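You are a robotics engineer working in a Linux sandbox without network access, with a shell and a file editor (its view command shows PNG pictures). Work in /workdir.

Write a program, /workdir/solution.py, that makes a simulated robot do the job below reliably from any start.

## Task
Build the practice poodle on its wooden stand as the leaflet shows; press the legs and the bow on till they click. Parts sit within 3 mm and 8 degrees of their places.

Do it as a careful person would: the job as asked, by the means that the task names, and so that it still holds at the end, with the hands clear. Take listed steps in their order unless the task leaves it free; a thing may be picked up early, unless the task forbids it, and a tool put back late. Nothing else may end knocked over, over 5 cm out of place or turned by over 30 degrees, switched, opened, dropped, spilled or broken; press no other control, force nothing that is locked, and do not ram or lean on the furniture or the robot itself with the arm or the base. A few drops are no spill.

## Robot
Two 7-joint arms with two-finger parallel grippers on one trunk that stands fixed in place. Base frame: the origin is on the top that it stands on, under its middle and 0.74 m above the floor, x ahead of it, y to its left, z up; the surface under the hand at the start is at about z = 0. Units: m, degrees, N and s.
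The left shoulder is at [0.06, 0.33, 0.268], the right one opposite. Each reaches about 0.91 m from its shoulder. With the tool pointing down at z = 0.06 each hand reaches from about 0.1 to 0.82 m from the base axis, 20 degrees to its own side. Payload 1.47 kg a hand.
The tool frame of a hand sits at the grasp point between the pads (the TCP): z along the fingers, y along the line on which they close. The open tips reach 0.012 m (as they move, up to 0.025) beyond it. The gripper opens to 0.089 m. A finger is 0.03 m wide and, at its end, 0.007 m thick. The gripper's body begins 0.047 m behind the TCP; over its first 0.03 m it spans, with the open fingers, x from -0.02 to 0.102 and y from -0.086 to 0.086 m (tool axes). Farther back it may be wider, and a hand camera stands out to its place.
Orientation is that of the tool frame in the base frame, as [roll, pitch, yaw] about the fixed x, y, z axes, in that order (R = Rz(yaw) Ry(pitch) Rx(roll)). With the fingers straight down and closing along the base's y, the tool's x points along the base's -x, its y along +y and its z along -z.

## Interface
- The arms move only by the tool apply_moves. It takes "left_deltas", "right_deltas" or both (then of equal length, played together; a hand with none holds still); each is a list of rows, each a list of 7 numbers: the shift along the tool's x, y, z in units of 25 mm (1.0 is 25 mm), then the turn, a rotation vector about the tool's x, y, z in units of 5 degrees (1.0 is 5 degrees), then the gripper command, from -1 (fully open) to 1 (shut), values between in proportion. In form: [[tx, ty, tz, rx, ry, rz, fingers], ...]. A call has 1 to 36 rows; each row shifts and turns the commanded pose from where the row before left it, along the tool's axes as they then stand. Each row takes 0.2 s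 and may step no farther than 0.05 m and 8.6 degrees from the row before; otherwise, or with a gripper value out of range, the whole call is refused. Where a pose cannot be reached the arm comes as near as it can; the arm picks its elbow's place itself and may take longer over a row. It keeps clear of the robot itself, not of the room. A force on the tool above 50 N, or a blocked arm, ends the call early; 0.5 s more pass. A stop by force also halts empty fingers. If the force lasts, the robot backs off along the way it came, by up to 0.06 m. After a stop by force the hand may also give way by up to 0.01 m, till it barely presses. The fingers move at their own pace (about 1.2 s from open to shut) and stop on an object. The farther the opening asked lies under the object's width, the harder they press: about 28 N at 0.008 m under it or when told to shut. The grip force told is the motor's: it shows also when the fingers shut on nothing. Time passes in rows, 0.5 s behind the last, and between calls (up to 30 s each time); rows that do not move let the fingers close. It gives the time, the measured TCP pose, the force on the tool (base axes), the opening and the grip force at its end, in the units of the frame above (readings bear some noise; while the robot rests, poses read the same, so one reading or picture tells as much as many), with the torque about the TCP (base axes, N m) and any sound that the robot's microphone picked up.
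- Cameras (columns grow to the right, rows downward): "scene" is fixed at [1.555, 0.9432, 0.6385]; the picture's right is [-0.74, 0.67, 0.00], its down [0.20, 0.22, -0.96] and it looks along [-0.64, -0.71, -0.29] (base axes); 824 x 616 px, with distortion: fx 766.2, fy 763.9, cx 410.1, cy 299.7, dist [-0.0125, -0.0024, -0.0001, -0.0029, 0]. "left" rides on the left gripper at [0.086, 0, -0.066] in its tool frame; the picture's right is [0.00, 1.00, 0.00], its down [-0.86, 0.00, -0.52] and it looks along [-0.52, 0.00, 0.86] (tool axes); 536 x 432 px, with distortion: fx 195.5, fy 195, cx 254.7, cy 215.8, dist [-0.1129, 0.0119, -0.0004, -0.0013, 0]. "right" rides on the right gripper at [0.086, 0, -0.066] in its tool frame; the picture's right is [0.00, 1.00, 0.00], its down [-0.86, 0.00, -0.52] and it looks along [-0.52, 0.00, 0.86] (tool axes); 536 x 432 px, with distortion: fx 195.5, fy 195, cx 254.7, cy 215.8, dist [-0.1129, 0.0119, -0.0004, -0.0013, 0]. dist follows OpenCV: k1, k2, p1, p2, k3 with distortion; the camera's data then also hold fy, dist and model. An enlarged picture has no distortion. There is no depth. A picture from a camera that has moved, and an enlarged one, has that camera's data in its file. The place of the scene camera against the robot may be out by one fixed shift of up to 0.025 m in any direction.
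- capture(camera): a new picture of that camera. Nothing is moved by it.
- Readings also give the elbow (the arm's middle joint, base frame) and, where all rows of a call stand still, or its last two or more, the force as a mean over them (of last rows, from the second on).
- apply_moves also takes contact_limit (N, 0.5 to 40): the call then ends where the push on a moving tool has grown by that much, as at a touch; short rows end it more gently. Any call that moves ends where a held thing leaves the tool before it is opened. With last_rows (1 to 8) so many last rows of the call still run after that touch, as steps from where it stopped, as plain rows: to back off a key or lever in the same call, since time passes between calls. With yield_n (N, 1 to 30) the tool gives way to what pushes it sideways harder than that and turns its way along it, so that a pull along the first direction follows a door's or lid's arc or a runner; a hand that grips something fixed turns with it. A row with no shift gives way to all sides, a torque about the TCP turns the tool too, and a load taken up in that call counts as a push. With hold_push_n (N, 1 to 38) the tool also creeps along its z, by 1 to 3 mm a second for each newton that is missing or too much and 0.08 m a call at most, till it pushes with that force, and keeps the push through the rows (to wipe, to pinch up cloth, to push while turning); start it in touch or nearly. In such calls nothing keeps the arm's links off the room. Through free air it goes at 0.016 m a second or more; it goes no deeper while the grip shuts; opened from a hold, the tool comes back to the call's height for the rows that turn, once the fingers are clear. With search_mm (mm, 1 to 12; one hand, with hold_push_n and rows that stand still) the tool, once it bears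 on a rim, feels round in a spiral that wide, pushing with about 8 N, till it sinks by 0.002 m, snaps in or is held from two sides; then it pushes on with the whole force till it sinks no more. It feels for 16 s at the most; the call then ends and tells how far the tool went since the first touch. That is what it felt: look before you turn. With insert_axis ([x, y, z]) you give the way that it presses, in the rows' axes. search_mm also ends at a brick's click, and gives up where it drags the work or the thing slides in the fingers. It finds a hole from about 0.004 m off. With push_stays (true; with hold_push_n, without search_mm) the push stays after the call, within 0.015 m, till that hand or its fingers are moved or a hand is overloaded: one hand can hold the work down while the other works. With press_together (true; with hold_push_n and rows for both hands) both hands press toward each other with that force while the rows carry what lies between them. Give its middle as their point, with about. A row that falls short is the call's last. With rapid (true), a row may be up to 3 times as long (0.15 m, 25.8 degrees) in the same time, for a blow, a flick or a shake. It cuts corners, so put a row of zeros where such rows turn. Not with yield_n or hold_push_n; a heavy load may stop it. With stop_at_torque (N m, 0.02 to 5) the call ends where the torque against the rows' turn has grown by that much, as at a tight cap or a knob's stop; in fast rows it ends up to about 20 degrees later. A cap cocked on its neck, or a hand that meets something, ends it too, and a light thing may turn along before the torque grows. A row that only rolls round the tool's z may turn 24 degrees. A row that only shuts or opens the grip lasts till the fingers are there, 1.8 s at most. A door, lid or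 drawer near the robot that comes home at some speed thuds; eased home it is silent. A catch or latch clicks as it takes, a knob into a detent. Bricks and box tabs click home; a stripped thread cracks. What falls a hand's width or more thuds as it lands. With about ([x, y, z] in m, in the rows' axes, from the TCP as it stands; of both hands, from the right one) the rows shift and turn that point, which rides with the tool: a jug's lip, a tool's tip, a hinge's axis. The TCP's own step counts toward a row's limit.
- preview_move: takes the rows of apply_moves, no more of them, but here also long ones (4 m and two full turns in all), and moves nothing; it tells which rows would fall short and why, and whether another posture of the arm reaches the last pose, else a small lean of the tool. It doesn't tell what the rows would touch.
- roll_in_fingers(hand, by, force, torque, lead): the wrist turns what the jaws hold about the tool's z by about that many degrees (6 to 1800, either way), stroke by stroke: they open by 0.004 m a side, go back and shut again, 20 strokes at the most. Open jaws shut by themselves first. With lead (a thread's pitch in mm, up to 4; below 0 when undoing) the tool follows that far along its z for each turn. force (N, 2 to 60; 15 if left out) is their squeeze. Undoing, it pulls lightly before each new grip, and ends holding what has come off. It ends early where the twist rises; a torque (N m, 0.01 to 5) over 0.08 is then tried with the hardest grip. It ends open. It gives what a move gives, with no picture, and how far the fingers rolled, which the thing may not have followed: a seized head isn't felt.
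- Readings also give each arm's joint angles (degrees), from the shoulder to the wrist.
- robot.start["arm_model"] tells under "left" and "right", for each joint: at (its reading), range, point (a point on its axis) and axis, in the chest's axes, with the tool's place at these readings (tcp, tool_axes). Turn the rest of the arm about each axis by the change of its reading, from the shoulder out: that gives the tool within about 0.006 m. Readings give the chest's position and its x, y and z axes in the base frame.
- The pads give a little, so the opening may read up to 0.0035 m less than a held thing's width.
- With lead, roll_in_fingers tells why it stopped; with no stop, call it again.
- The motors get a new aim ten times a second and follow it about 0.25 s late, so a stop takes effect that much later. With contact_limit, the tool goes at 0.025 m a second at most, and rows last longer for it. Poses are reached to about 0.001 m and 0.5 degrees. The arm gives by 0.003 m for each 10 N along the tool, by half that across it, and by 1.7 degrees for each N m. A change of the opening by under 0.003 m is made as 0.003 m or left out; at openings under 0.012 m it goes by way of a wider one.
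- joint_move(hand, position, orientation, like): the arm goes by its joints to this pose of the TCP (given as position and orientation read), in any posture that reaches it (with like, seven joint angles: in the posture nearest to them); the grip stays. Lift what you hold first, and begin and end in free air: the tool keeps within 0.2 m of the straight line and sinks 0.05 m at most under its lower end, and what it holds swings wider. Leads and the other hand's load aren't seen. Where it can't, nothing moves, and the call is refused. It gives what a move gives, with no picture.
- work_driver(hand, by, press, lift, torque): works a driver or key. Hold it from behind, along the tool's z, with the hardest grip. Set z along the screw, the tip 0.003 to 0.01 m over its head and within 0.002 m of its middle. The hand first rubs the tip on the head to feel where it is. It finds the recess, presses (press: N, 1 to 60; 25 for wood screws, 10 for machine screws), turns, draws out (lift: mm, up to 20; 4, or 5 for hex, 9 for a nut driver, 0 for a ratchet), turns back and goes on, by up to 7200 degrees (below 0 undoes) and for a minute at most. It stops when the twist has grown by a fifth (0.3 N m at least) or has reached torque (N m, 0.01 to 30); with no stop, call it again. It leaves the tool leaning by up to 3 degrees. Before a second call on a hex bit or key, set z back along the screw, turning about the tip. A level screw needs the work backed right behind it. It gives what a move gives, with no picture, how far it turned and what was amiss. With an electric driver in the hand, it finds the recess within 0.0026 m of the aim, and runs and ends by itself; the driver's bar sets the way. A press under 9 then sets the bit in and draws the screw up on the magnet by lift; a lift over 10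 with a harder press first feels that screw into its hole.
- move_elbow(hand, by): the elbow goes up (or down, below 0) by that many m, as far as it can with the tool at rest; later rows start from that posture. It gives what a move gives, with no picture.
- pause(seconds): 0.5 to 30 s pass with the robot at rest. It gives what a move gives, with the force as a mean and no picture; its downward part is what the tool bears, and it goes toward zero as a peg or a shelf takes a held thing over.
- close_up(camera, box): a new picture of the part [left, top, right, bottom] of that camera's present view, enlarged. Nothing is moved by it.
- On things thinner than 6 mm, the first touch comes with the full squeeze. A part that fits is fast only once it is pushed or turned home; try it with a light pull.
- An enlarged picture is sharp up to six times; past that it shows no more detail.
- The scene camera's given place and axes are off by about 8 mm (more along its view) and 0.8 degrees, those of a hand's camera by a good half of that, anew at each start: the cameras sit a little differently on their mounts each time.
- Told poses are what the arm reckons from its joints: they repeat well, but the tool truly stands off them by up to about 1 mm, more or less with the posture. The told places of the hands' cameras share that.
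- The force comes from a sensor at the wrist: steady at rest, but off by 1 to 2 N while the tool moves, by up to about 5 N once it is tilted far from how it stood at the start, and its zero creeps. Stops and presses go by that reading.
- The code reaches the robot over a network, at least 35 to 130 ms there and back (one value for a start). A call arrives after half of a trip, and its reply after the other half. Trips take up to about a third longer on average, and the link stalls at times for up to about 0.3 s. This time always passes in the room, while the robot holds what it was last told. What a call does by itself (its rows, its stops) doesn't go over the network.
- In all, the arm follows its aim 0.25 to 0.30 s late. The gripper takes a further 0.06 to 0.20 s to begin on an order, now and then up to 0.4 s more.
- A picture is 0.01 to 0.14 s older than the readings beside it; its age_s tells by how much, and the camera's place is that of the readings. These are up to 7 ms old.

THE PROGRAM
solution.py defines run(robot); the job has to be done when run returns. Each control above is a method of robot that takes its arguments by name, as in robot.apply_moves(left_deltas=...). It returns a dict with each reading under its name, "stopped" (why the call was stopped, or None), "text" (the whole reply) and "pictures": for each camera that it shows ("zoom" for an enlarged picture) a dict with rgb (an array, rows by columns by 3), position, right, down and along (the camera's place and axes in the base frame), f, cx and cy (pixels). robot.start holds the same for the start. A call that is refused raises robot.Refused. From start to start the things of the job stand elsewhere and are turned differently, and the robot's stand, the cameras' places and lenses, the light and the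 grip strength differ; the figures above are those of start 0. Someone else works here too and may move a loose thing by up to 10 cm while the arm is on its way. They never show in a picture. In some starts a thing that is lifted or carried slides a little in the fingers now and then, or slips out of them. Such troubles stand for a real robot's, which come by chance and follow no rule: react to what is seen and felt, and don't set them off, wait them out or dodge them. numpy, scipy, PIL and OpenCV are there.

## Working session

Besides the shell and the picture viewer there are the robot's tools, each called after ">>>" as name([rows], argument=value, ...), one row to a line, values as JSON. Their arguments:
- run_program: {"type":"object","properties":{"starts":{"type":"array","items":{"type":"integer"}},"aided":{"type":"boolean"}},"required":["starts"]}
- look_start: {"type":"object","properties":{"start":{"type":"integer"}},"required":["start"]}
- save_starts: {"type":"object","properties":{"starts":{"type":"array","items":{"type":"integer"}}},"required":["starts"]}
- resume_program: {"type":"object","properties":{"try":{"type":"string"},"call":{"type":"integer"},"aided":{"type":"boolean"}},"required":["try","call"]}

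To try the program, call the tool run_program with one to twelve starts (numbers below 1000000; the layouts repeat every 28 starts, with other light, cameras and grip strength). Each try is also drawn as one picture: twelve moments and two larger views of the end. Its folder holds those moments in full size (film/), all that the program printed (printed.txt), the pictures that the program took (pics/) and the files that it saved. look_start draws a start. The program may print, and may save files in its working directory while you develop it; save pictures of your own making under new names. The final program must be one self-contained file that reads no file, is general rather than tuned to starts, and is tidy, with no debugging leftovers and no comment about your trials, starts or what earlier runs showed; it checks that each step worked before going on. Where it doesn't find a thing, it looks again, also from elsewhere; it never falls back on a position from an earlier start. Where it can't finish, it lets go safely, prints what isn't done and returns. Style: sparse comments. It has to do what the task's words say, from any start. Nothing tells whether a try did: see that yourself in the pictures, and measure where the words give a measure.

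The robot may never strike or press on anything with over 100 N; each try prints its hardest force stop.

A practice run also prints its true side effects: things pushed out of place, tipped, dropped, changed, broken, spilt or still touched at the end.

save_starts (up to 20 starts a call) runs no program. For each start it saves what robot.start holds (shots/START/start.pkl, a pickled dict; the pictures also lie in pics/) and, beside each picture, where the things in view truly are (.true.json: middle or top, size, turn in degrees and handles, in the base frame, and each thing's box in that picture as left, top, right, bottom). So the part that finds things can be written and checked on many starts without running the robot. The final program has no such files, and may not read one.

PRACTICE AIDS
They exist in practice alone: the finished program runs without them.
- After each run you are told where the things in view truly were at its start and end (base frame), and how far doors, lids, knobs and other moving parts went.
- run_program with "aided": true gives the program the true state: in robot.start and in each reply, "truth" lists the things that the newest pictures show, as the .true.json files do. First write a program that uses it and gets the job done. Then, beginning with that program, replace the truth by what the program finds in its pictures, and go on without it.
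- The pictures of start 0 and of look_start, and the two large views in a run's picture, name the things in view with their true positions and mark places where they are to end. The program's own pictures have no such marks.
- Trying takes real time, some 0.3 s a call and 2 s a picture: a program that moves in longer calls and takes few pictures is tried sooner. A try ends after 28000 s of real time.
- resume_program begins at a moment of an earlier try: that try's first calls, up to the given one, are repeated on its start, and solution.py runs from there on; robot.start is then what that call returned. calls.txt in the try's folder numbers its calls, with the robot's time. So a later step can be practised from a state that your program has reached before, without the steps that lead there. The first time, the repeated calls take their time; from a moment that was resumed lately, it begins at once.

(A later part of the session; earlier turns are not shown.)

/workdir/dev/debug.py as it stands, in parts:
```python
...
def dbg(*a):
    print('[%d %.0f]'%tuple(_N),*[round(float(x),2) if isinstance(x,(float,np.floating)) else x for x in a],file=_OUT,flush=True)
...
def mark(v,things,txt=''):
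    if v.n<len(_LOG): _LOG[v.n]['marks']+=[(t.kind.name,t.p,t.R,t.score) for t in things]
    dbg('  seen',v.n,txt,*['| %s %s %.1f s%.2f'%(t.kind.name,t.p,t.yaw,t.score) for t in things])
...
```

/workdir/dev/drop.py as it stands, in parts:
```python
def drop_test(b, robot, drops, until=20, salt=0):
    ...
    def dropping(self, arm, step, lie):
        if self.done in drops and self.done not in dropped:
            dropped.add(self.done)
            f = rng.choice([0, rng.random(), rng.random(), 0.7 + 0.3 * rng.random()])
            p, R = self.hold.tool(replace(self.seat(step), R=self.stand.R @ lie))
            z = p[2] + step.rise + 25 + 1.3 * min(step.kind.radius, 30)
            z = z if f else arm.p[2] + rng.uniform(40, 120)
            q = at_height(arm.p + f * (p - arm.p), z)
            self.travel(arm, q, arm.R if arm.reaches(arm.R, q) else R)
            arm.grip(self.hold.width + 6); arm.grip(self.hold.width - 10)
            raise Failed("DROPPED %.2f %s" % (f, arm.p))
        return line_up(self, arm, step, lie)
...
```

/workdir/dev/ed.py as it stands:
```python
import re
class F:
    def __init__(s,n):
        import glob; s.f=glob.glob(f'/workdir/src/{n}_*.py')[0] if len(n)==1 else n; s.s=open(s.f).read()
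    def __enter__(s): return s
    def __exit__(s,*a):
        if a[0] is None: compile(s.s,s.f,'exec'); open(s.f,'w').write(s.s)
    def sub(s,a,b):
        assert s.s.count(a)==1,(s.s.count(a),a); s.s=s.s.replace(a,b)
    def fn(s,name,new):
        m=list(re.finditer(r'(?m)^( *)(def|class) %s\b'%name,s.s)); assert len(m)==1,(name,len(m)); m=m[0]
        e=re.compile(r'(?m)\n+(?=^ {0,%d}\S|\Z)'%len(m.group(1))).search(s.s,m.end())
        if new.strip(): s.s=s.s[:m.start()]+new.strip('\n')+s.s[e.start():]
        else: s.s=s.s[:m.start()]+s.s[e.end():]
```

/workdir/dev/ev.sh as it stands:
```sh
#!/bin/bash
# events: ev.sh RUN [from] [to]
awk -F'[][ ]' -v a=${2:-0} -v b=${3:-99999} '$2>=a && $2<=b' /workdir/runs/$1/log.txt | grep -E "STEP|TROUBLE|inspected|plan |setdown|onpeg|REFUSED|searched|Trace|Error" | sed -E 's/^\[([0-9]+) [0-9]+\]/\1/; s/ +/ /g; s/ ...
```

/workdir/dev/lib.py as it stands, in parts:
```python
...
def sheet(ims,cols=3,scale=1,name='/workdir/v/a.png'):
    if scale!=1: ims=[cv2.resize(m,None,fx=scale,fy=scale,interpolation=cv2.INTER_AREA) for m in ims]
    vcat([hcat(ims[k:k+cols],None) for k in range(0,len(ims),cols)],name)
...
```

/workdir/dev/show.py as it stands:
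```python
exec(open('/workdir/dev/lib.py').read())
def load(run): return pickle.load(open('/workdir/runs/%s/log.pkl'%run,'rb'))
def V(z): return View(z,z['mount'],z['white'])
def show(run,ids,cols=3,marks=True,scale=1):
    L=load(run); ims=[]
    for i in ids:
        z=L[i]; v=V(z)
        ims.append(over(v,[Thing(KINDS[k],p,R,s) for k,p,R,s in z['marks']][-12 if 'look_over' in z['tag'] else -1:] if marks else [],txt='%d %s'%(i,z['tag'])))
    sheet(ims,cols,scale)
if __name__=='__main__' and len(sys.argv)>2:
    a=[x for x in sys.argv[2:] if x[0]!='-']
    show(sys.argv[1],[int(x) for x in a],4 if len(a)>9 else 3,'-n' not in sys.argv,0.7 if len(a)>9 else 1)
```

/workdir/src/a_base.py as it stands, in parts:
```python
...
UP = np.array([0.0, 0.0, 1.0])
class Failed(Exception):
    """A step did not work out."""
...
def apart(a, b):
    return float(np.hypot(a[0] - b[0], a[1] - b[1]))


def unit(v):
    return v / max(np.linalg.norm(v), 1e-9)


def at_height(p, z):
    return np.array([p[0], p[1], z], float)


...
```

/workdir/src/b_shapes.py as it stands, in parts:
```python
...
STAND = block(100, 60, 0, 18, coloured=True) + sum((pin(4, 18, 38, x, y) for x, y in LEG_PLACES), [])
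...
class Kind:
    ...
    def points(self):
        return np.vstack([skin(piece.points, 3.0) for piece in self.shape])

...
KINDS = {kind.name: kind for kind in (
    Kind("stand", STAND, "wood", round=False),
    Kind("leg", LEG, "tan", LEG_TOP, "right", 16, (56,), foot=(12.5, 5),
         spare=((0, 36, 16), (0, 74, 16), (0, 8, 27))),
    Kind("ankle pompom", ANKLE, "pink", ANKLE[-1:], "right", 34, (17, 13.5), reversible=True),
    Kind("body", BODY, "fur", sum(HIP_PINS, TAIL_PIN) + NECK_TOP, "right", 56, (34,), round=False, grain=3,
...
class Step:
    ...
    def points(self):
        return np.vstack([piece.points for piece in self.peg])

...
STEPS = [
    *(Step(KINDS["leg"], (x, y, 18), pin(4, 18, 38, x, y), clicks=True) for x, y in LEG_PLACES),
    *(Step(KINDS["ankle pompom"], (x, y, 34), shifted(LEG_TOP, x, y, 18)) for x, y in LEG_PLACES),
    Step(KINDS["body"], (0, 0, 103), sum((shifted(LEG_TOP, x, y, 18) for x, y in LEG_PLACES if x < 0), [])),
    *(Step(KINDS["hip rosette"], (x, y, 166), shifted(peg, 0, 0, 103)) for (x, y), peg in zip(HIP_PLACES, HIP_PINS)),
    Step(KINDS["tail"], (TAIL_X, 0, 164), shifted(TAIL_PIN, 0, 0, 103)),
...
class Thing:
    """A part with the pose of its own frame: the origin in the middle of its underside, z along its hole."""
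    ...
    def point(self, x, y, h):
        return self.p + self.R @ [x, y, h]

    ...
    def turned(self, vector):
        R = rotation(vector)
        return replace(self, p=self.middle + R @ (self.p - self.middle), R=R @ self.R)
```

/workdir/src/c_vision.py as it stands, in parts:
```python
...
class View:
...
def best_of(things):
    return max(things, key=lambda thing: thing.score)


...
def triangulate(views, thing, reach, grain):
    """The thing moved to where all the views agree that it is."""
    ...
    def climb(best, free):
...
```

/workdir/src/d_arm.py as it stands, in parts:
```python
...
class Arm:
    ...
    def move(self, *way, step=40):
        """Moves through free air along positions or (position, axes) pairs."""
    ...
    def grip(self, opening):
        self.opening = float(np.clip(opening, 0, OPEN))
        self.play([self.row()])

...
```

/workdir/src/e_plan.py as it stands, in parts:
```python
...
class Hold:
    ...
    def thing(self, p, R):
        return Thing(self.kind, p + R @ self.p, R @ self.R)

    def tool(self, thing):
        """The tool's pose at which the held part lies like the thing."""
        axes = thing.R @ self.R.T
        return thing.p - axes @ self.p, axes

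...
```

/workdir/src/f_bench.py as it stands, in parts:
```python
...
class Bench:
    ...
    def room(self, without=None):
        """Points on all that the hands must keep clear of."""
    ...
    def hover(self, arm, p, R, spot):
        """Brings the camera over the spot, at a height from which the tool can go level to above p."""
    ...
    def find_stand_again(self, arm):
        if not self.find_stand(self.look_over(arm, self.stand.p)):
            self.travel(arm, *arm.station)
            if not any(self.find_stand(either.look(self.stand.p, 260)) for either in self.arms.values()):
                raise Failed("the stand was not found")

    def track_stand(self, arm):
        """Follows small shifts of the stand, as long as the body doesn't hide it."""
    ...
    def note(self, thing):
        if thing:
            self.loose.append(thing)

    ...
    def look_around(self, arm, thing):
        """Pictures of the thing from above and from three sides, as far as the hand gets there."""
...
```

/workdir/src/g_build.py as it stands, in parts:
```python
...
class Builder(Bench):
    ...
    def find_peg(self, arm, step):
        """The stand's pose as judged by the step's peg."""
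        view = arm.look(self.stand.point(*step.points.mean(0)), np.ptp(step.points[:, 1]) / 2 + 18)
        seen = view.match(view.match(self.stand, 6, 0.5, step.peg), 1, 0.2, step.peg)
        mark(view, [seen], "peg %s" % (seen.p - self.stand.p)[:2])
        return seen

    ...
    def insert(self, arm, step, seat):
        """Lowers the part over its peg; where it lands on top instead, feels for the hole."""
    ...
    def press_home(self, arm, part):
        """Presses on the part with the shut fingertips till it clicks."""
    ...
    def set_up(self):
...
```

View /workdir/v/a.png

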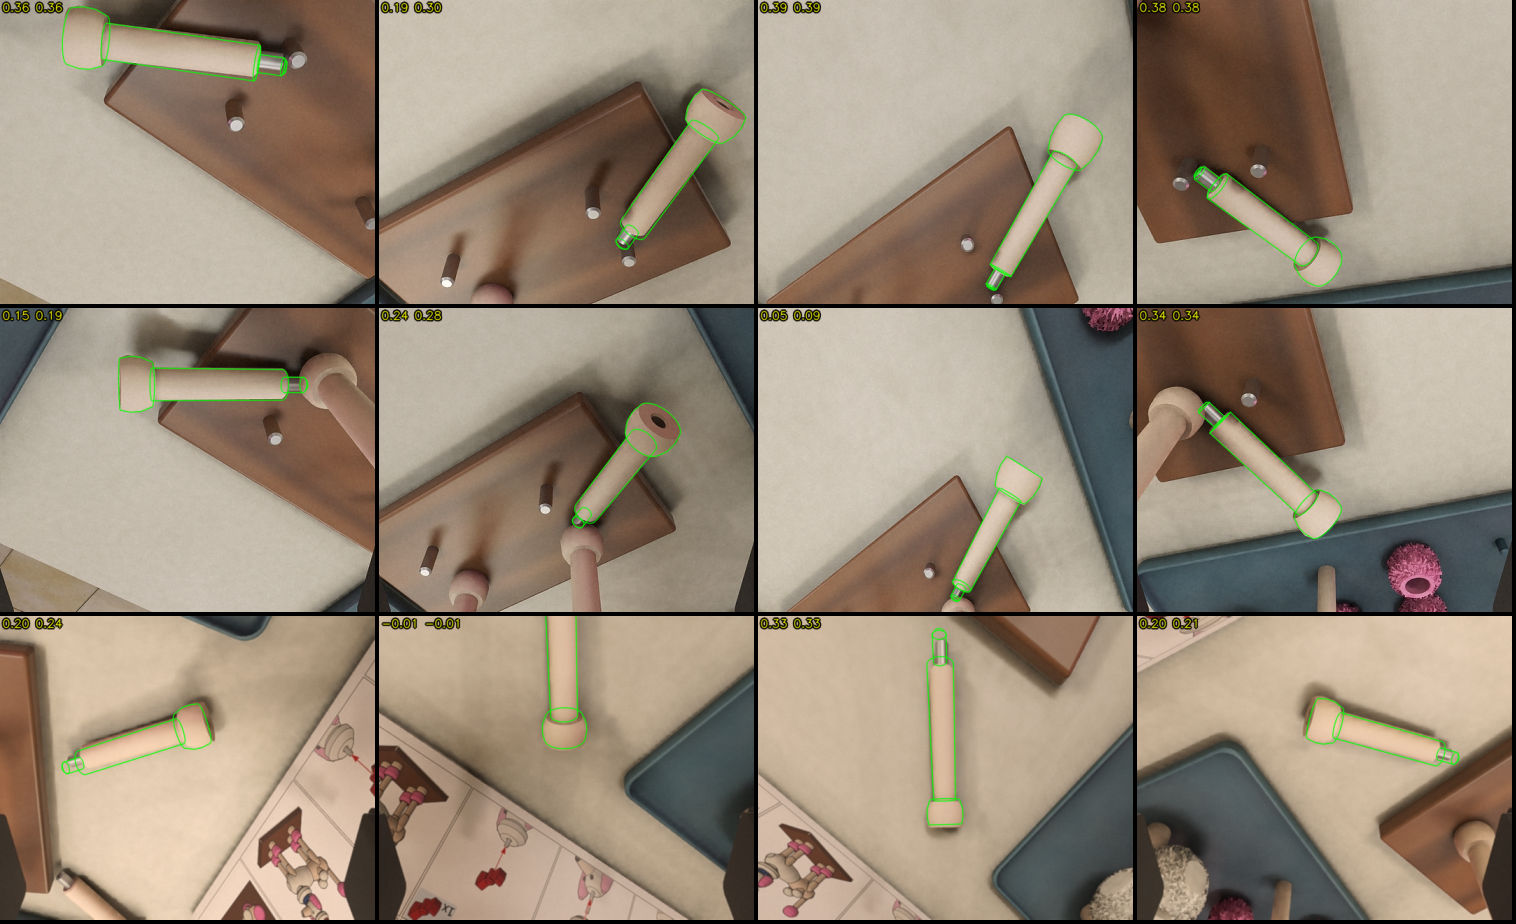

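```bash
cd /workdir && dev/ev.sh 026_start20 617 1200 | sed -E 's/; [0-9]+ I \[[^;]*0\.[0-3][0-9]? / i/g' | cut -c1-520; grep -B3 "left arm fell short" runs/026_start20/log.txt | grep -E " l (apply|joint)" | sed -E "s/ +/ /g" | cut -c1-200
```

```text
; 617 I [414 6.9 7.7] tilt 97 sunk 4.8 0.43 ; 617 plan left 2 19 [49 0. 16] clear [23, 18]; 631 setdown [710 118 18] [-0.1 0.1 -0.9]; 642 I [663 129 8. ] tilt 95 sunk 2.92 0.46 
642 STEP 2 leg; 645 plan right 1 13 [-53 0. 39] clear [18, 14]; 655 REFUSED joint_move it found no way there; nothing moved {'hand': 'right', 'position': ; 662 setdown [464 -115 4. ] [-0.1 0.4 1.7] i0.84 
675 STEP 2 leg; 677 plan right 2 14 [55 0. 24] clear [14, 24]; 691 setdown [709 71 17] [0.3 0.2 -0.2]; 702 I [667 47 8.8] tilt 92 sunk 2.56 0.44 
702 STEP 2 leg; 704 plan right 1 10 [22 0. 67] clear [9.8, 21]; 707 T the leg is no longer where it was
708 STEP 2 leg; 724 I [667 47 9.2] tilt 92 sunk 2.16 0.43 ; 724 plan left 1 8.5 [22 0. 64] clear [9.6, 24]; 737 setdown [459 346 4. ] [0. 0. 0.2] i0.9 
748 STEP 2 leg; 753 plan right 0 0.0 [0. 0. 75] clear [10, 11]; 765 T DROPPED 0.42 [489 -10 155]
767 STEP 2 leg i0.6 ; 780 plan left 0 0.0 [0. 0. 75] clear [9.6, 8.2]
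809 STEP 3 leg; 812 plan left 0 0.0 [0. 0. 75] clear [24, 8.2]; 824 T the left arm fell short
828 STEP 3 leg i i; 862 T the left arm fell short
863 STEP 3 leg i i i i i i i i i i i i; 995 T no leg was found
996 STEP 3 leg; 1007 onpeg (array([8.7, 5.4, 5.9]), 0.0, '') i i i i i i i; 1090 T the left arm fell short
1091 STEP 3 leg i i i i; 1143 T the left arm fell short
1144 STEP 3 leg
[822 1724] l apply 9 {} [456.9 346.3 215.7] [179.8, 0.1, 5.7] F [0.2, -0.8, -0.5] w 16.1 24.3 [-1, -12, -1, 132, 0, 60, 3] 
[823 1726] l joint 0 [524.7 133.4 215.2] [179.9, 0.1, 5.7] F [-0.3, -0.8, -0.3] w 16.1 24.4 [21, 7, 1, 110, 0, 62, 28] 
[824 1727] l apply 5 {} [527.4 135.4 169.5] [-179.8, -0.1, 5.9] F [-7.6, 5.5, 23.6] w 16.1 24.0 [21, 10, 1, 114, 0, 55, 28] 
[860 1799] l joint 0 [500.3 99.5 172.1] [179.9, -0.1, -27.8] F [2.1, -4.8, -0.4] w 88.8 0.1 [24, 8, 3, 116, 0, 55, 0] 
[862 1800] l joint 0 [386.6 159.2 175.9] [-179.5, -0.7, -27.8] F [3.3, -5.5, 5.7] w 88.8 0.0 [27, -16, 0, 142, 0, 52, 0] 
[1088 2298] l joint 0 [376.2 173.7 170.5] [179.8, 0.1, -129.4] F [-0.2, -0.7, -0.4] w 88.8 0.0 [27, -18, 0, 145, 0, 53, -102] 
[1090 2301] l joint 0 [450.8 191.6 175.3] [-179.7, -0.5, -19.8] F [5.2, -3.9, 3.1] w 89.5 1.6 [16, -7, 3, 134, 0, 52, 0] 
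[1142 2415] l apply 1 {} [417.6 138.7 420.3] [180.0, -10.0, -28.4] F [-0.1, -0.6, -0.6] w 88.8 0.2 [26, -20, 1, 108, 0, 81, 0] 
[1143 2418] l joint 0 [475.3 200.1 191.7] [178.2, 0.3, -120.5] F [-23.4, -5.9, 41.8] w 88.8 0.0 [21, -2, -3, 126, -1, 58, -102] 
```

```bash
cd /workdir && cat > /tmp/e8.py <<'EOF'
import sys; sys.path.insert(0,'/workdir/dev')
from ed import F
with F('c') as f:
    f.sub('kind.mark).score - 0.35','kind.mark).score - 0.3')
    f.sub('''    def climb(best, free):
        best = triangulate(views, best, 6 * grain, grain)
        for step in (10, 5, 2):
            for _ in range(4):
                axes = best.R.T[:2 if kind.round else 3] if free else UP[None]
                tried = best_of(triangulate(views, best.turned(step * a), 4 * grain, grain) for a in (*axes, *-axes))
''','''    def climb(best, free, cell, steps):
        best = triangulate(views, best, 6 * cell, cell)
        for step in steps:
            for _ in range(4):
                axes = best.R.T[:2 if kind.round else 3] if free else UP[None]
                tried = best_of(triangulate(views, best.turned(step * a), 4 * cell, cell) for a in (*axes, *-axes))
''')
    f.sub('''        return best_of(climb(start, free) for start in sorted(starts, key=lambda start: -start.score)[:most])
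''','''        rough = best_of(climb(start, free, grain, (10, 5)) for start in sorted(starts, key=lambda t: -t.score)[:most])
        return replace(climb(rough, free, min(grain, 0.8), (3, 1.5)), score=rough.score)
''')
with F('f') as f:
    f.sub('''        spots = middle + np.array(list(product(range(-140, 141, 14), range(-392, 393, 14), [0]))) @ axes.T
        space = KDTree(self.room()[:, :2]).query(spots[:, :2])[0] - max(apart(p, thing.middle) for p in thing.points)
''','''        radius = max(apart(p, thing.middle) for p in thing.points)
        spots = middle + np.array(list(product(np.arange(-140, 150 - radius, 14), range(-392, 393, 14), [0]))) @ axes.T
        space = KDTree(self.room()[:, :2]).query(spots[:, :2])[0] - radius
''')
    f.sub('merit = min(gap, 35) + 15 * (','merit = min(gap, 35) + 20 * (')
with F('g') as f:
    f.fn('line_up','''
    def line_up(self, arm, step, lie):
        """Brings the held part over its peg and returns its seat."""
        def seat_on(stand):
            return replace(self.seat(step, stand), R=stand.R @ lie)

        over = (step.rise + 15 + 1.3 * min(step.kind.radius, 30)) * UP
        for _ in range(3):
            seat = seat_on(self.stand)
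            p, R = self.hold.tool(seat)
            self.hover(arm, p + over + 10 * UP, R, self.stand.point(*step.points.mean(0)))
            self.track_stand(arm)
            if apart(self.seat(step).p, seat.p) > 10:
                continue
            sight = self.find_peg(arm, step)
            if sight.score > 0.38:
                p, R = self.hold.tool(seat_on(sight))
                arm.move((at_height(p, arm.aim[0][2]), R), p + over, step=25)
                return seat_on(best_of([sight, self.find_peg(arm, step)]))
            self.find_stand_again(arm)
        self.last = self.seat(step).p
        raise Failed(f"the place for the {step.kind.name} was not found")
''')
    f.fn('find_on_peg','''
    def find_on_peg(self, step):
        """Looks from several sides whether a missing part is on its peg after all; True if that finishes the step."""
        arm, seat = self.busy, self.seat(step)
        self.loose.append(replace(seat, p=seat.p + step.rise * UP))
        try:
            views = self.look_around(arm, replace(seat, p=seat.p + step.rise / 2 * UP), margin=25 + step.rise / 2)
        finally:
            self.loose.pop()
        if len(views) < 2:
            return False
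        seen = best_of(triangulate(views, replace(seat, p=seat.p + z * UP), 8, 0.9) for z in np.arange(0, step.rise, 6))
        dbg("onpeg", seen.p - seat.p, seen.score, [mark(v, [seen]) for v in views] and "")
        if seen.score < 0.28 or apart(seen.p, seat.p) > 5 or seen.p[2] < seat.p[2] - 6:
            return False
        if seen.p[2] > seat.p[2] + 4 and not step.clicks:
            self.note(seen)
            return False
        self.done += 1
        if step.clicks:
            self.press_home(arm, seen)
        return True
''')
with F('f') as f:
    f.sub('def look_around(self, arm, thing):','def look_around(self, arm, thing, margin=25):')
    f.sub('thing.kind.size + 25, tall','thing.kind.size + margin, tall')
EOF
python /tmp/e8.py;  python dev/refit.py 026_start20 48 56 124 150 181 | cut -c1-200 & python dev/refit.py 026_start22 | cut -c1-200; wait
```

```text
48 leg fit 0.06 -7.89 0.59 was 0.30/89 now [511.   8.  26.] 0.59/88 low 10.9 [ 0.05 -0.12  0.08  0.1 ] 6s
56 leg fit 0.09 -75.88 0.13 was 0.24/100 now [466.  11. -31.] 0.13/17 low -80.5 [-0.07 -0.17 -0.2  -0.24] 5s
124 leg fit 0.08 -16.75 0.53 was 0.35/100 now [511.   3.  32.] 0.53/101 low 17.2 [-0.13  0.23 -0.21  0.04] 7s
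150 leg fit 0.54 0.71 0.51 was 0.53/2 now [476. 142.  66.] 0.54/0 low 18.0 [0.   0.28 0.47 0.34] 5s
181 leg fit 0.17 -62.98 0.52 was 0.44/101 now [417.   8.  13.] 0.52/94 low 2.4 [-0.09  0.    0.03 -0.1 ] 6s
20 leg fit 0.86 0.17 0.86 was 0.84/0 now [ 572. -178.   52.] 0.86/0 low 4.0 [0.27 0.15 0.41 0.28] 6s
38 leg fit 0.13 -84.67 0.65 was 0.72/100 now [ 569. -151.   18.] 0.65/100 low 3.9 [ 0.26  0.22 -0.1   0.15] 6s
45 leg fit 0.67 -0.72 0.6 was 0.65/0 now [371.  -1.  49.] 0.67/0 low -0.0 [0.26 0.27 0.37 0.28] 6s
64 leg fit 0.9 0.12 0.9 was 0.88/0 now [ 559. -288.   52.] 0.90/0 low 4.0 [0.43 0.17 0.39 0.38] 6s
81 leg fit 0.91 -0.15 0.91 was 0.89/0 now [ 553. -343.   52.] 0.91/0 low 4.0 [0.38 0.17 0.39 0.31] 5s
103 ankle pompom fit 0.77 -0.09 0.76 was 0.77/0 now [491.  31.  32.] 0.77/0 low 18.0 [0. 0. 0. 0.] (180, array([0.35, 0.57, 0.5 ])) 4s
```

```bash
cd /workdir && python - <<'EOF'
import sys; sys.path.insert(0,'/workdir/dev')
from ed import F
with F('g') as f:
    f.sub('''        self.loose.append(replace(seat, p=seat.p + step.rise * UP))
        try:
            views = self.look_around(arm, replace(seat, p=seat.p + step.rise / 2 * UP), margin=25 + step.rise / 2)
        finally:
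            self.loose.pop()
''','''        views = self.look_around(arm, replace(seat, p=seat.p + step.rise / 2 * UP), margin=25 + step.rise / 2)
''')
with F('/workdir/dev/drop.py') as f:
    f.sub("f = rng.choice([0, rng.random(), rng.random(), 0.7 + 0.3 * rng.random()])","f = rng.uniform(0.01, 0.9)")
    f.sub("arm.grip(self.hold.width + 6); arm.grip","arm.opening = self.hold.width + 6\n            with suppress(Failed): arm.move(q + 50 * unit(at_height(p - q, 0)), step=rng.uniform(10, 30))\n            arm.grip")
EOF
cat > dev/p5.py <<'EOF'
def run(robot):
    b = Builder(robot); b.set_up(); drop_test(b, robot, {1, 9, 11, 12, 13, 14, 15, 16, 18, 19})
EOF
python dev/build.py dev/drop.py dev/p5.py
```

```text
1611 lines
```

>>> run_program(starts=[23,22], aided=true)

```text
start 23: the program ran to its end; ended at 787 s after 408 calls; force stops 0; side effects: none; picture: runs/027_start23/film.png
truly, at the start (base frame, m): poodle stand middle [0.517, 0.1, 0.019], turned 90.0 degrees; ankle pompom middle [0.549, -0.298, 0.018], turned 86.0 degrees; ankle pompom middle [0.554, -0.243, 0.018], turned 86.0 degrees; ankle pompom middle [0.558, -0.188, 0.018], turned 86.0 degrees; ankle pompom middle [0.562, -0.133, 0.018], turned 86.0 degrees; poodle body middle [0.415, -0.222, 0.064], turned 86.0 degrees; hip rosette middle [0.487, -0.293, 0.014], turned 86.0 degrees; hip rosette middle [0.491, -0.233, 0.014], turned 86.0 degrees; poodle tail middle [0.497, -0.128, 0.032], turned 86.0 degrees; tail pompom middle [0.495, -0.178, 0.02], turned 86.0 degrees; neck ruff middle [0.635, 0.286, 0.016], turned 86.0 degrees; poodle collar middle [0.637, 0.375, 0.01], turned 33.0 degrees; poodle head middle [0.446, 0.316, 0.041], turned 86.0 degrees; poodle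 ear middle [0.524, 0.284, 0.025], turned 86.0 degrees; poodle ear middle [0.524, 0.469, 0.025], turned 15.0 degrees; topknot middle [0.575, 0.419, 0.015], turned -3.0 degrees
truly, at the end (base frame, m): poodle stand middle [0.517, 0.1, 0.019], turned 90.0 degrees; ankle pompom middle [0.537, 0.052, 0.048], turned 106.0 degrees; ankle pompom middle [0.536, 0.148, 0.048], turned 52.0 degrees; ankle pompom middle [0.496, 0.052, 0.048], turned 85.0 degrees; ankle pompom middle [0.497, 0.148, 0.048], turned 85.0 degrees; poodle body middle [0.483, -0.338, 0.069], turned 179.0 degrees; hip rosette middle [0.487, -0.293, 0.014], turned 86.0 degrees; hip rosette middle [0.491, -0.233, 0.014], turned 86.0 degrees; poodle tail middle [0.497, -0.128, 0.032], turned 86.0 degrees; tail pompom middle [0.495, -0.178, 0.02], turned 86.0 degrees; neck ruff middle [0.635, 0.286, 0.016], turned 86.0 degrees; poodle collar middle [0.637, 0.375, 0.01], turned 33.0 degrees; poodle head middle [0.446, 0.316, 0.041], turned 86.0 degrees; poodle ear middle [0.524, 0.284, 0.025], turned 86.0 degrees; poodle ear middle [0.524, 0.469, 0.025], turned 15.0 degrees; topknot middle [0.575, 0.419, 0.015], turned -3.0 degrees
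leg: DROPPED 0.43 [546.  -43.4 154.5]
leg: stopped in row 6 (left hand): the held thing left the tool; the commanded pose is now the measured one
body: the place for the body was not found
body: the body is out of reach
body: the body is out of reach
body: the body is out of reach
body: the body is out of reach
ended at 8 
real 1393 cpu 620 calls [408, 786.5] pics 135

start 22: the program ran to its end; ended at 637 s after 350 calls; force stops 0; side effects: none; picture: runs/027_start22/film.png
truly, at the start (base frame, m): poodle stand middle [0.496, 0.044, 0.019], turned 79.0 degrees; ankle pompom middle [0.488, -0.335, 0.018], turned 83.0 degrees; ankle pompom middle [0.494, -0.28, 0.018], turned 83.0 degrees; ankle pompom middle [0.501, -0.226, 0.018], turned 83.0 degrees; ankle pompom middle [0.507, -0.171, 0.018], turned 83.0 degrees; poodle body middle [0.356, -0.254, 0.064], turned 83.0 degrees; hip rosette middle [0.425, -0.328, 0.014], turned 83.0 degrees; hip rosette middle [0.432, -0.268, 0.014], turned 83.0 degrees; poodle tail middle [0.442, -0.164, 0.032], turned 83.0 degrees; tail pompom middle [0.439, -0.214, 0.02], turned 83.0 degrees; neck ruff middle [0.599, 0.236, 0.016], turned 83.0 degrees; poodle collar middle [0.639, 0.389, 0.01], turned -148.0 degrees; poodle head middle [0.412, 0.274, 0.041], turned 83.0 degrees; poodle ear middle [0.489, 0.239, 0.025], turned 83.0 degrees; poodle ear middle [0.612, 0.463, 0.021], turned -101.0 degrees; topknot middle [0.472, 0.402, 0.015], turned -127.0 degrees
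truly, at the end (base frame, m): poodle stand middle [0.496, 0.044, 0.019], turned 79.0 degrees; ankle pompom middle [0.506, -0.007, 0.048], turned 85.0 degrees; ankle pompom middle [0.524, 0.087, 0.048], turned 41.0 degrees; ankle pompom middle [0.467, 0.0, 0.048], turned 71.0 degrees; ankle pompom middle [0.487, 0.095, 0.048], turned 71.0 degrees; poodle body middle [0.469, 0.349, 0.07], turned -179.0 degrees; hip rosette middle [0.425, -0.328, 0.014], turned 83.0 degrees; hip rosette middle [0.432, -0.268, 0.014], turned 83.0 degrees; poodle tail middle [0.442, -0.164, 0.032], turned 83.0 degrees; tail pompom middle [0.439, -0.214, 0.02], turned 83.0 degrees; neck ruff middle [0.599, 0.236, 0.016], turned 83.0 degrees; poodle collar middle [0.639, 0.389, 0.01], turned -148.0 degrees; poodle head middle [0.41, 0.282, 0.039], turned 90.0 degrees; poodle ear middle [0.489, 0.239, 0.025], turned 83.0 degrees; poodle ear middle [0.612, 0.463, 0.021], turned -101.0 degrees; topknot middle [0.472, 0.402, 0.015], turned -127.0 degrees
leg: DROPPED 0.17 [ 530.3 -148.   154.9]
body: the place for the body was not found
body: the body is out of reach
body: the body is out of reach
body: the body is out of reach
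body: the body is out of reach
ended at 8 
real 1181 cpu 566 calls [350, 637.0] pics 116
```

```bash
cd /workdir && for r in 027_start23 027_start22; do dev/ev.sh $r | grep -E "; .*; " | cut -c1-420; sed -n '/STEP 8/,$p' runs/$r/log.txt | grep -E "seen|TROUBLE" | sed -E 's/ +/ /g' | cut -c1-130 | sed -n 5,11p; done; sed -n '/place for the body/,$p' runs/027_start22/log.txt | grep -E "apply|joint|seen" | head -12 | sed -E 's/ +/ /g' | cut -c1-170
```

```text
64 STEP 1 leg; 66 plan right 0 0.0 [0. 0. 75] clear [15, 24]; 78 T DROPPED 0.43 [546 -43 154]
80 STEP 1 leg; 95 I [642 -26 10] tilt 94 sunk 0.44 0.58 ; 95 plan left 1 10 [31 0. 56] clear [21, 9.9]; 105 T stopped in row 6 (left hand): the held thing left the tool; the commanded pose is no
107 STEP 1 leg; 123 I [603 -2.5 10] tilt 95 sunk 0.55 0.54 ; 123 plan left 1 15 [16 0. 43] clear [7.6, 9.5]; 137 setdown [537 377 4. ] [1.6 -0.3 1.2]; 148 I [537 377 52] tilt 0.0 sunk 0.0 0.94 
338 STEP 8 body; 340 plan right 0 0.0 [8. -0. 49] clear [24, 24]; 373 T the place for the body was not found
378 STEP 8 body; 391 I [483 -338 69 ] tilt 9.46 sunk -0.3 0.64 ; 391 T the body is out of reach
[351 570] seen 111 track | stand [517.8 100.1 0. ] 89.3 s0.37
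[352 570] seen 112 peg [ 2.7 -0.5] | stand [520.7 99.8 0. ] 89.9 s0.10
[355 576] seen 113 stand | stand [476.3 160.4 0. ] -4.0 s0.38 | stand [477.6 162.1 0. ] 176.4 s0.23 | stand [477.4 162.1 0. ] -3.8
[355 576] seen 113 stand | stand [792.2 14.9 0. ] 86.0 s0.31 | stand [793. 33.5 0. ] 85.6 s0.13 | stand [793.1 33.1 0. ] -94.4 s0.
[357 577] seen 114 stand | stand [517.7 103.7 0. ] 89.7 s0.77 | stand [517.3 102.8 0. ] 89.5 s0.71 | stand [517.3 102.9 0. ] -90.5
[359 581] seen 115 track | stand [517.8 99.9 0. ] 89.4 s0.37
[360 581] seen 116 peg [ 2.3 -2.5] | stand [520.3 97.9 0. ] 89.9 s0.11
63 STEP 1 leg; 65 plan right 0 0.0 [0. 0. 75] clear [16, 24]; 77 T DROPPED 0.17 [530 -148 154]
79 STEP 1 leg; 92 I [550 -193 52] tilt 0.0 sunk 0.0 0.91 ; 92 plan right 0 0.0 [0. 0. 75] clear [24, 24]
274 STEP 8 body; 277 plan left 0 4.5 [-9.2 -0. 50] clear [24, 24]; 311 T the place for the body was not found
315 STEP 8 body; 332 I [468 348 69] tilt 17 sunk 0.81 0.68 ; 332 T the body is out of reach
[289 417] seen 91 track | stand [509. 40.1 0. ] 78.4 s0.18
[290 417] seen 92 peg [ 4.4 -6.2] | stand [501.1 38.6 0. ] 78.8 s0.04
[293 423] seen 93 stand | stand [499.4 41.4 0. ] 78.3 s0.38 | stand [497.7 43.3 0. ] 78.8 s0.33 | stand [497.7 43.3 0. ] -101.2 s0
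[293 423] seen 93 stand | stand [763.9 117.1 0. ] 83.7 s0.30 | stand [763.1 117.3 0. ] 83.4 s0.14 | stand [763.2 117.2 0. ] -96.5 
[295 424] seen 94 stand | stand [498.3 43.3 0. ] 78.8 s0.76 | stand [498. 43.2 0. ] 78.9 s0.72 | stand [498.1 43.2 0. ] -101.1 s0.
[297 427] seen 95 track | stand [509.3 40.5 0. ] 78.5 s0.19
[298 427] seen 96 peg [-5.7 4.9] | stand [490.9 49.7 0. ] 78.8 s0.03
[312 454] l apply 36 {'contact_limit': 3} [478.6 329.3 240.8] [-179.8, -9.9, -0.2] F [0.3, -0.2, -1.2] w 53.9 25.2 [0, -17, 0, 135, 0, 52, 0] 
[313 462] l apply 36 {'contact_limit': 3} [477.1 329.6 70.9] [-179.9, -9.9, -0.1] F [0.2, -0.2, -1.2] w 53.6 25.2 [0, 1, 0, 148, 0, 20, 0] {'stopped': 'stopped in row 36 
[314 463] l apply 1 {} [477.9 329.7 71.6] [-179.9, -9.9, -0.1] F [0.3, -0.2, 0.2] w 64.8 0.2 [0, 1, 0, 148, 0, 20, 0] 
[315 465] l apply 8 {} [477.1 329.9 186.7] [-179.9, -9.9, -0.1] F [0.0, -0.4, 0.1] w 64.8 0.1 [0, -13, 0, 141, 0, 42, 0] 
[316 467] l joint 0 [435.7 84.5 420.1] [-180.0, -10.2, -33.2] F [0.0, -0.2, 0.4] w 64.8 0.0 [31, -12, 1, 101, 0, 80, 0] 
[317 467] seen 103 stand | stand [497.7 42.7 0. ] 78.7 s0.81 | stand [497.7 43.8 0. ] 78.8 s0.82 | stand [497.7 43.8 0. ] -101.2 s0.82
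[318 469] l joint 0 [480.1 329.8 419.9] [-179.9, -10.1, 0.1] F [0.1, -0.4, 0.5] w 64.8 0.0 [0, -17, 0, 106, 0, 81, 0] 
[319 471] r joint 0 [ 467.2 -246.7 420.2] [-179.8, -10.1, 11.5] F [0.3, -0.1, -0.3] w 43.1 0.1 [-17, -20, 22, 106, 8, 82, -7] 
[320 471] seen 104 sharp 0.10 | body [ 303.9 -399.3 0. ] -163.0 s0.32
[320 471] seen 104 sharp 0.08 | body [449.8 -50.8 0. ] 68.5 s0.25
[321 474] r joint 0 [ 479.7 -330.9 419.5] [-179.8, -10.1, 0.2] F [0.3, -0.3, -0.3] w 43.1 0.0 [-21, -18, 16, 106, 6, 81, -5] 
[322 476] l joint 0 [408.3 329.9 419.7] [-180.0, -10.1, 0.1] F [-0.1, -0.4, 0.0] w 64.8 0.1 [0, -30, 0, 116, 0, 84, 0] 
```

```bash
cd /workdir && cat > /tmp/t.py <<'EOF'
import sys; sys.path.insert(0,'/workdir/dev')
from show import *
ims=[]
for run,ids in (('027_start23',(111,112)),('027_start22',(91,92)),('024_start12',None)):
    L=load(run)
    if not ids: 
        i=[i for i,z in enumerate(L) if 'track' in z['tag']][-1]; ids=(i,i+1,i+2)
    for i in ids:
        z=L[i]; print(run,i,z['p'],z['target'])
        ims.append(over(V(z),[Thing(KINDS[k],p,R,s) for k,p,R,s in z['marks']],STAND[:1]+STEPS[8].peg,txt=run+' %d'%i))
sheet(ims,4,0.65)
EOF
python /tmp/t.py
```

```text
027_start23 111 [518.  108.9 228.8] [518.   100.33   0.  ]
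027_start23 112 [518.  108.9 228.8] [517.95  52.33 110.43]
027_start22 91 [496.7  45.6 232. ] [496.65  44.84   0.  ]
027_start22 92 [496.7  45.6 232. ] [487.29  -2.24 110.43]
024_start12 82 [513.9  76.  229.2] [509.11 -11.1    0.  ]
024_start12 83 [513.9  76.  229.2] [506.69 -56.81 110.43]
024_start12 84 [509.   -0.7 219.4] [506.69 -56.81 110.43]
```

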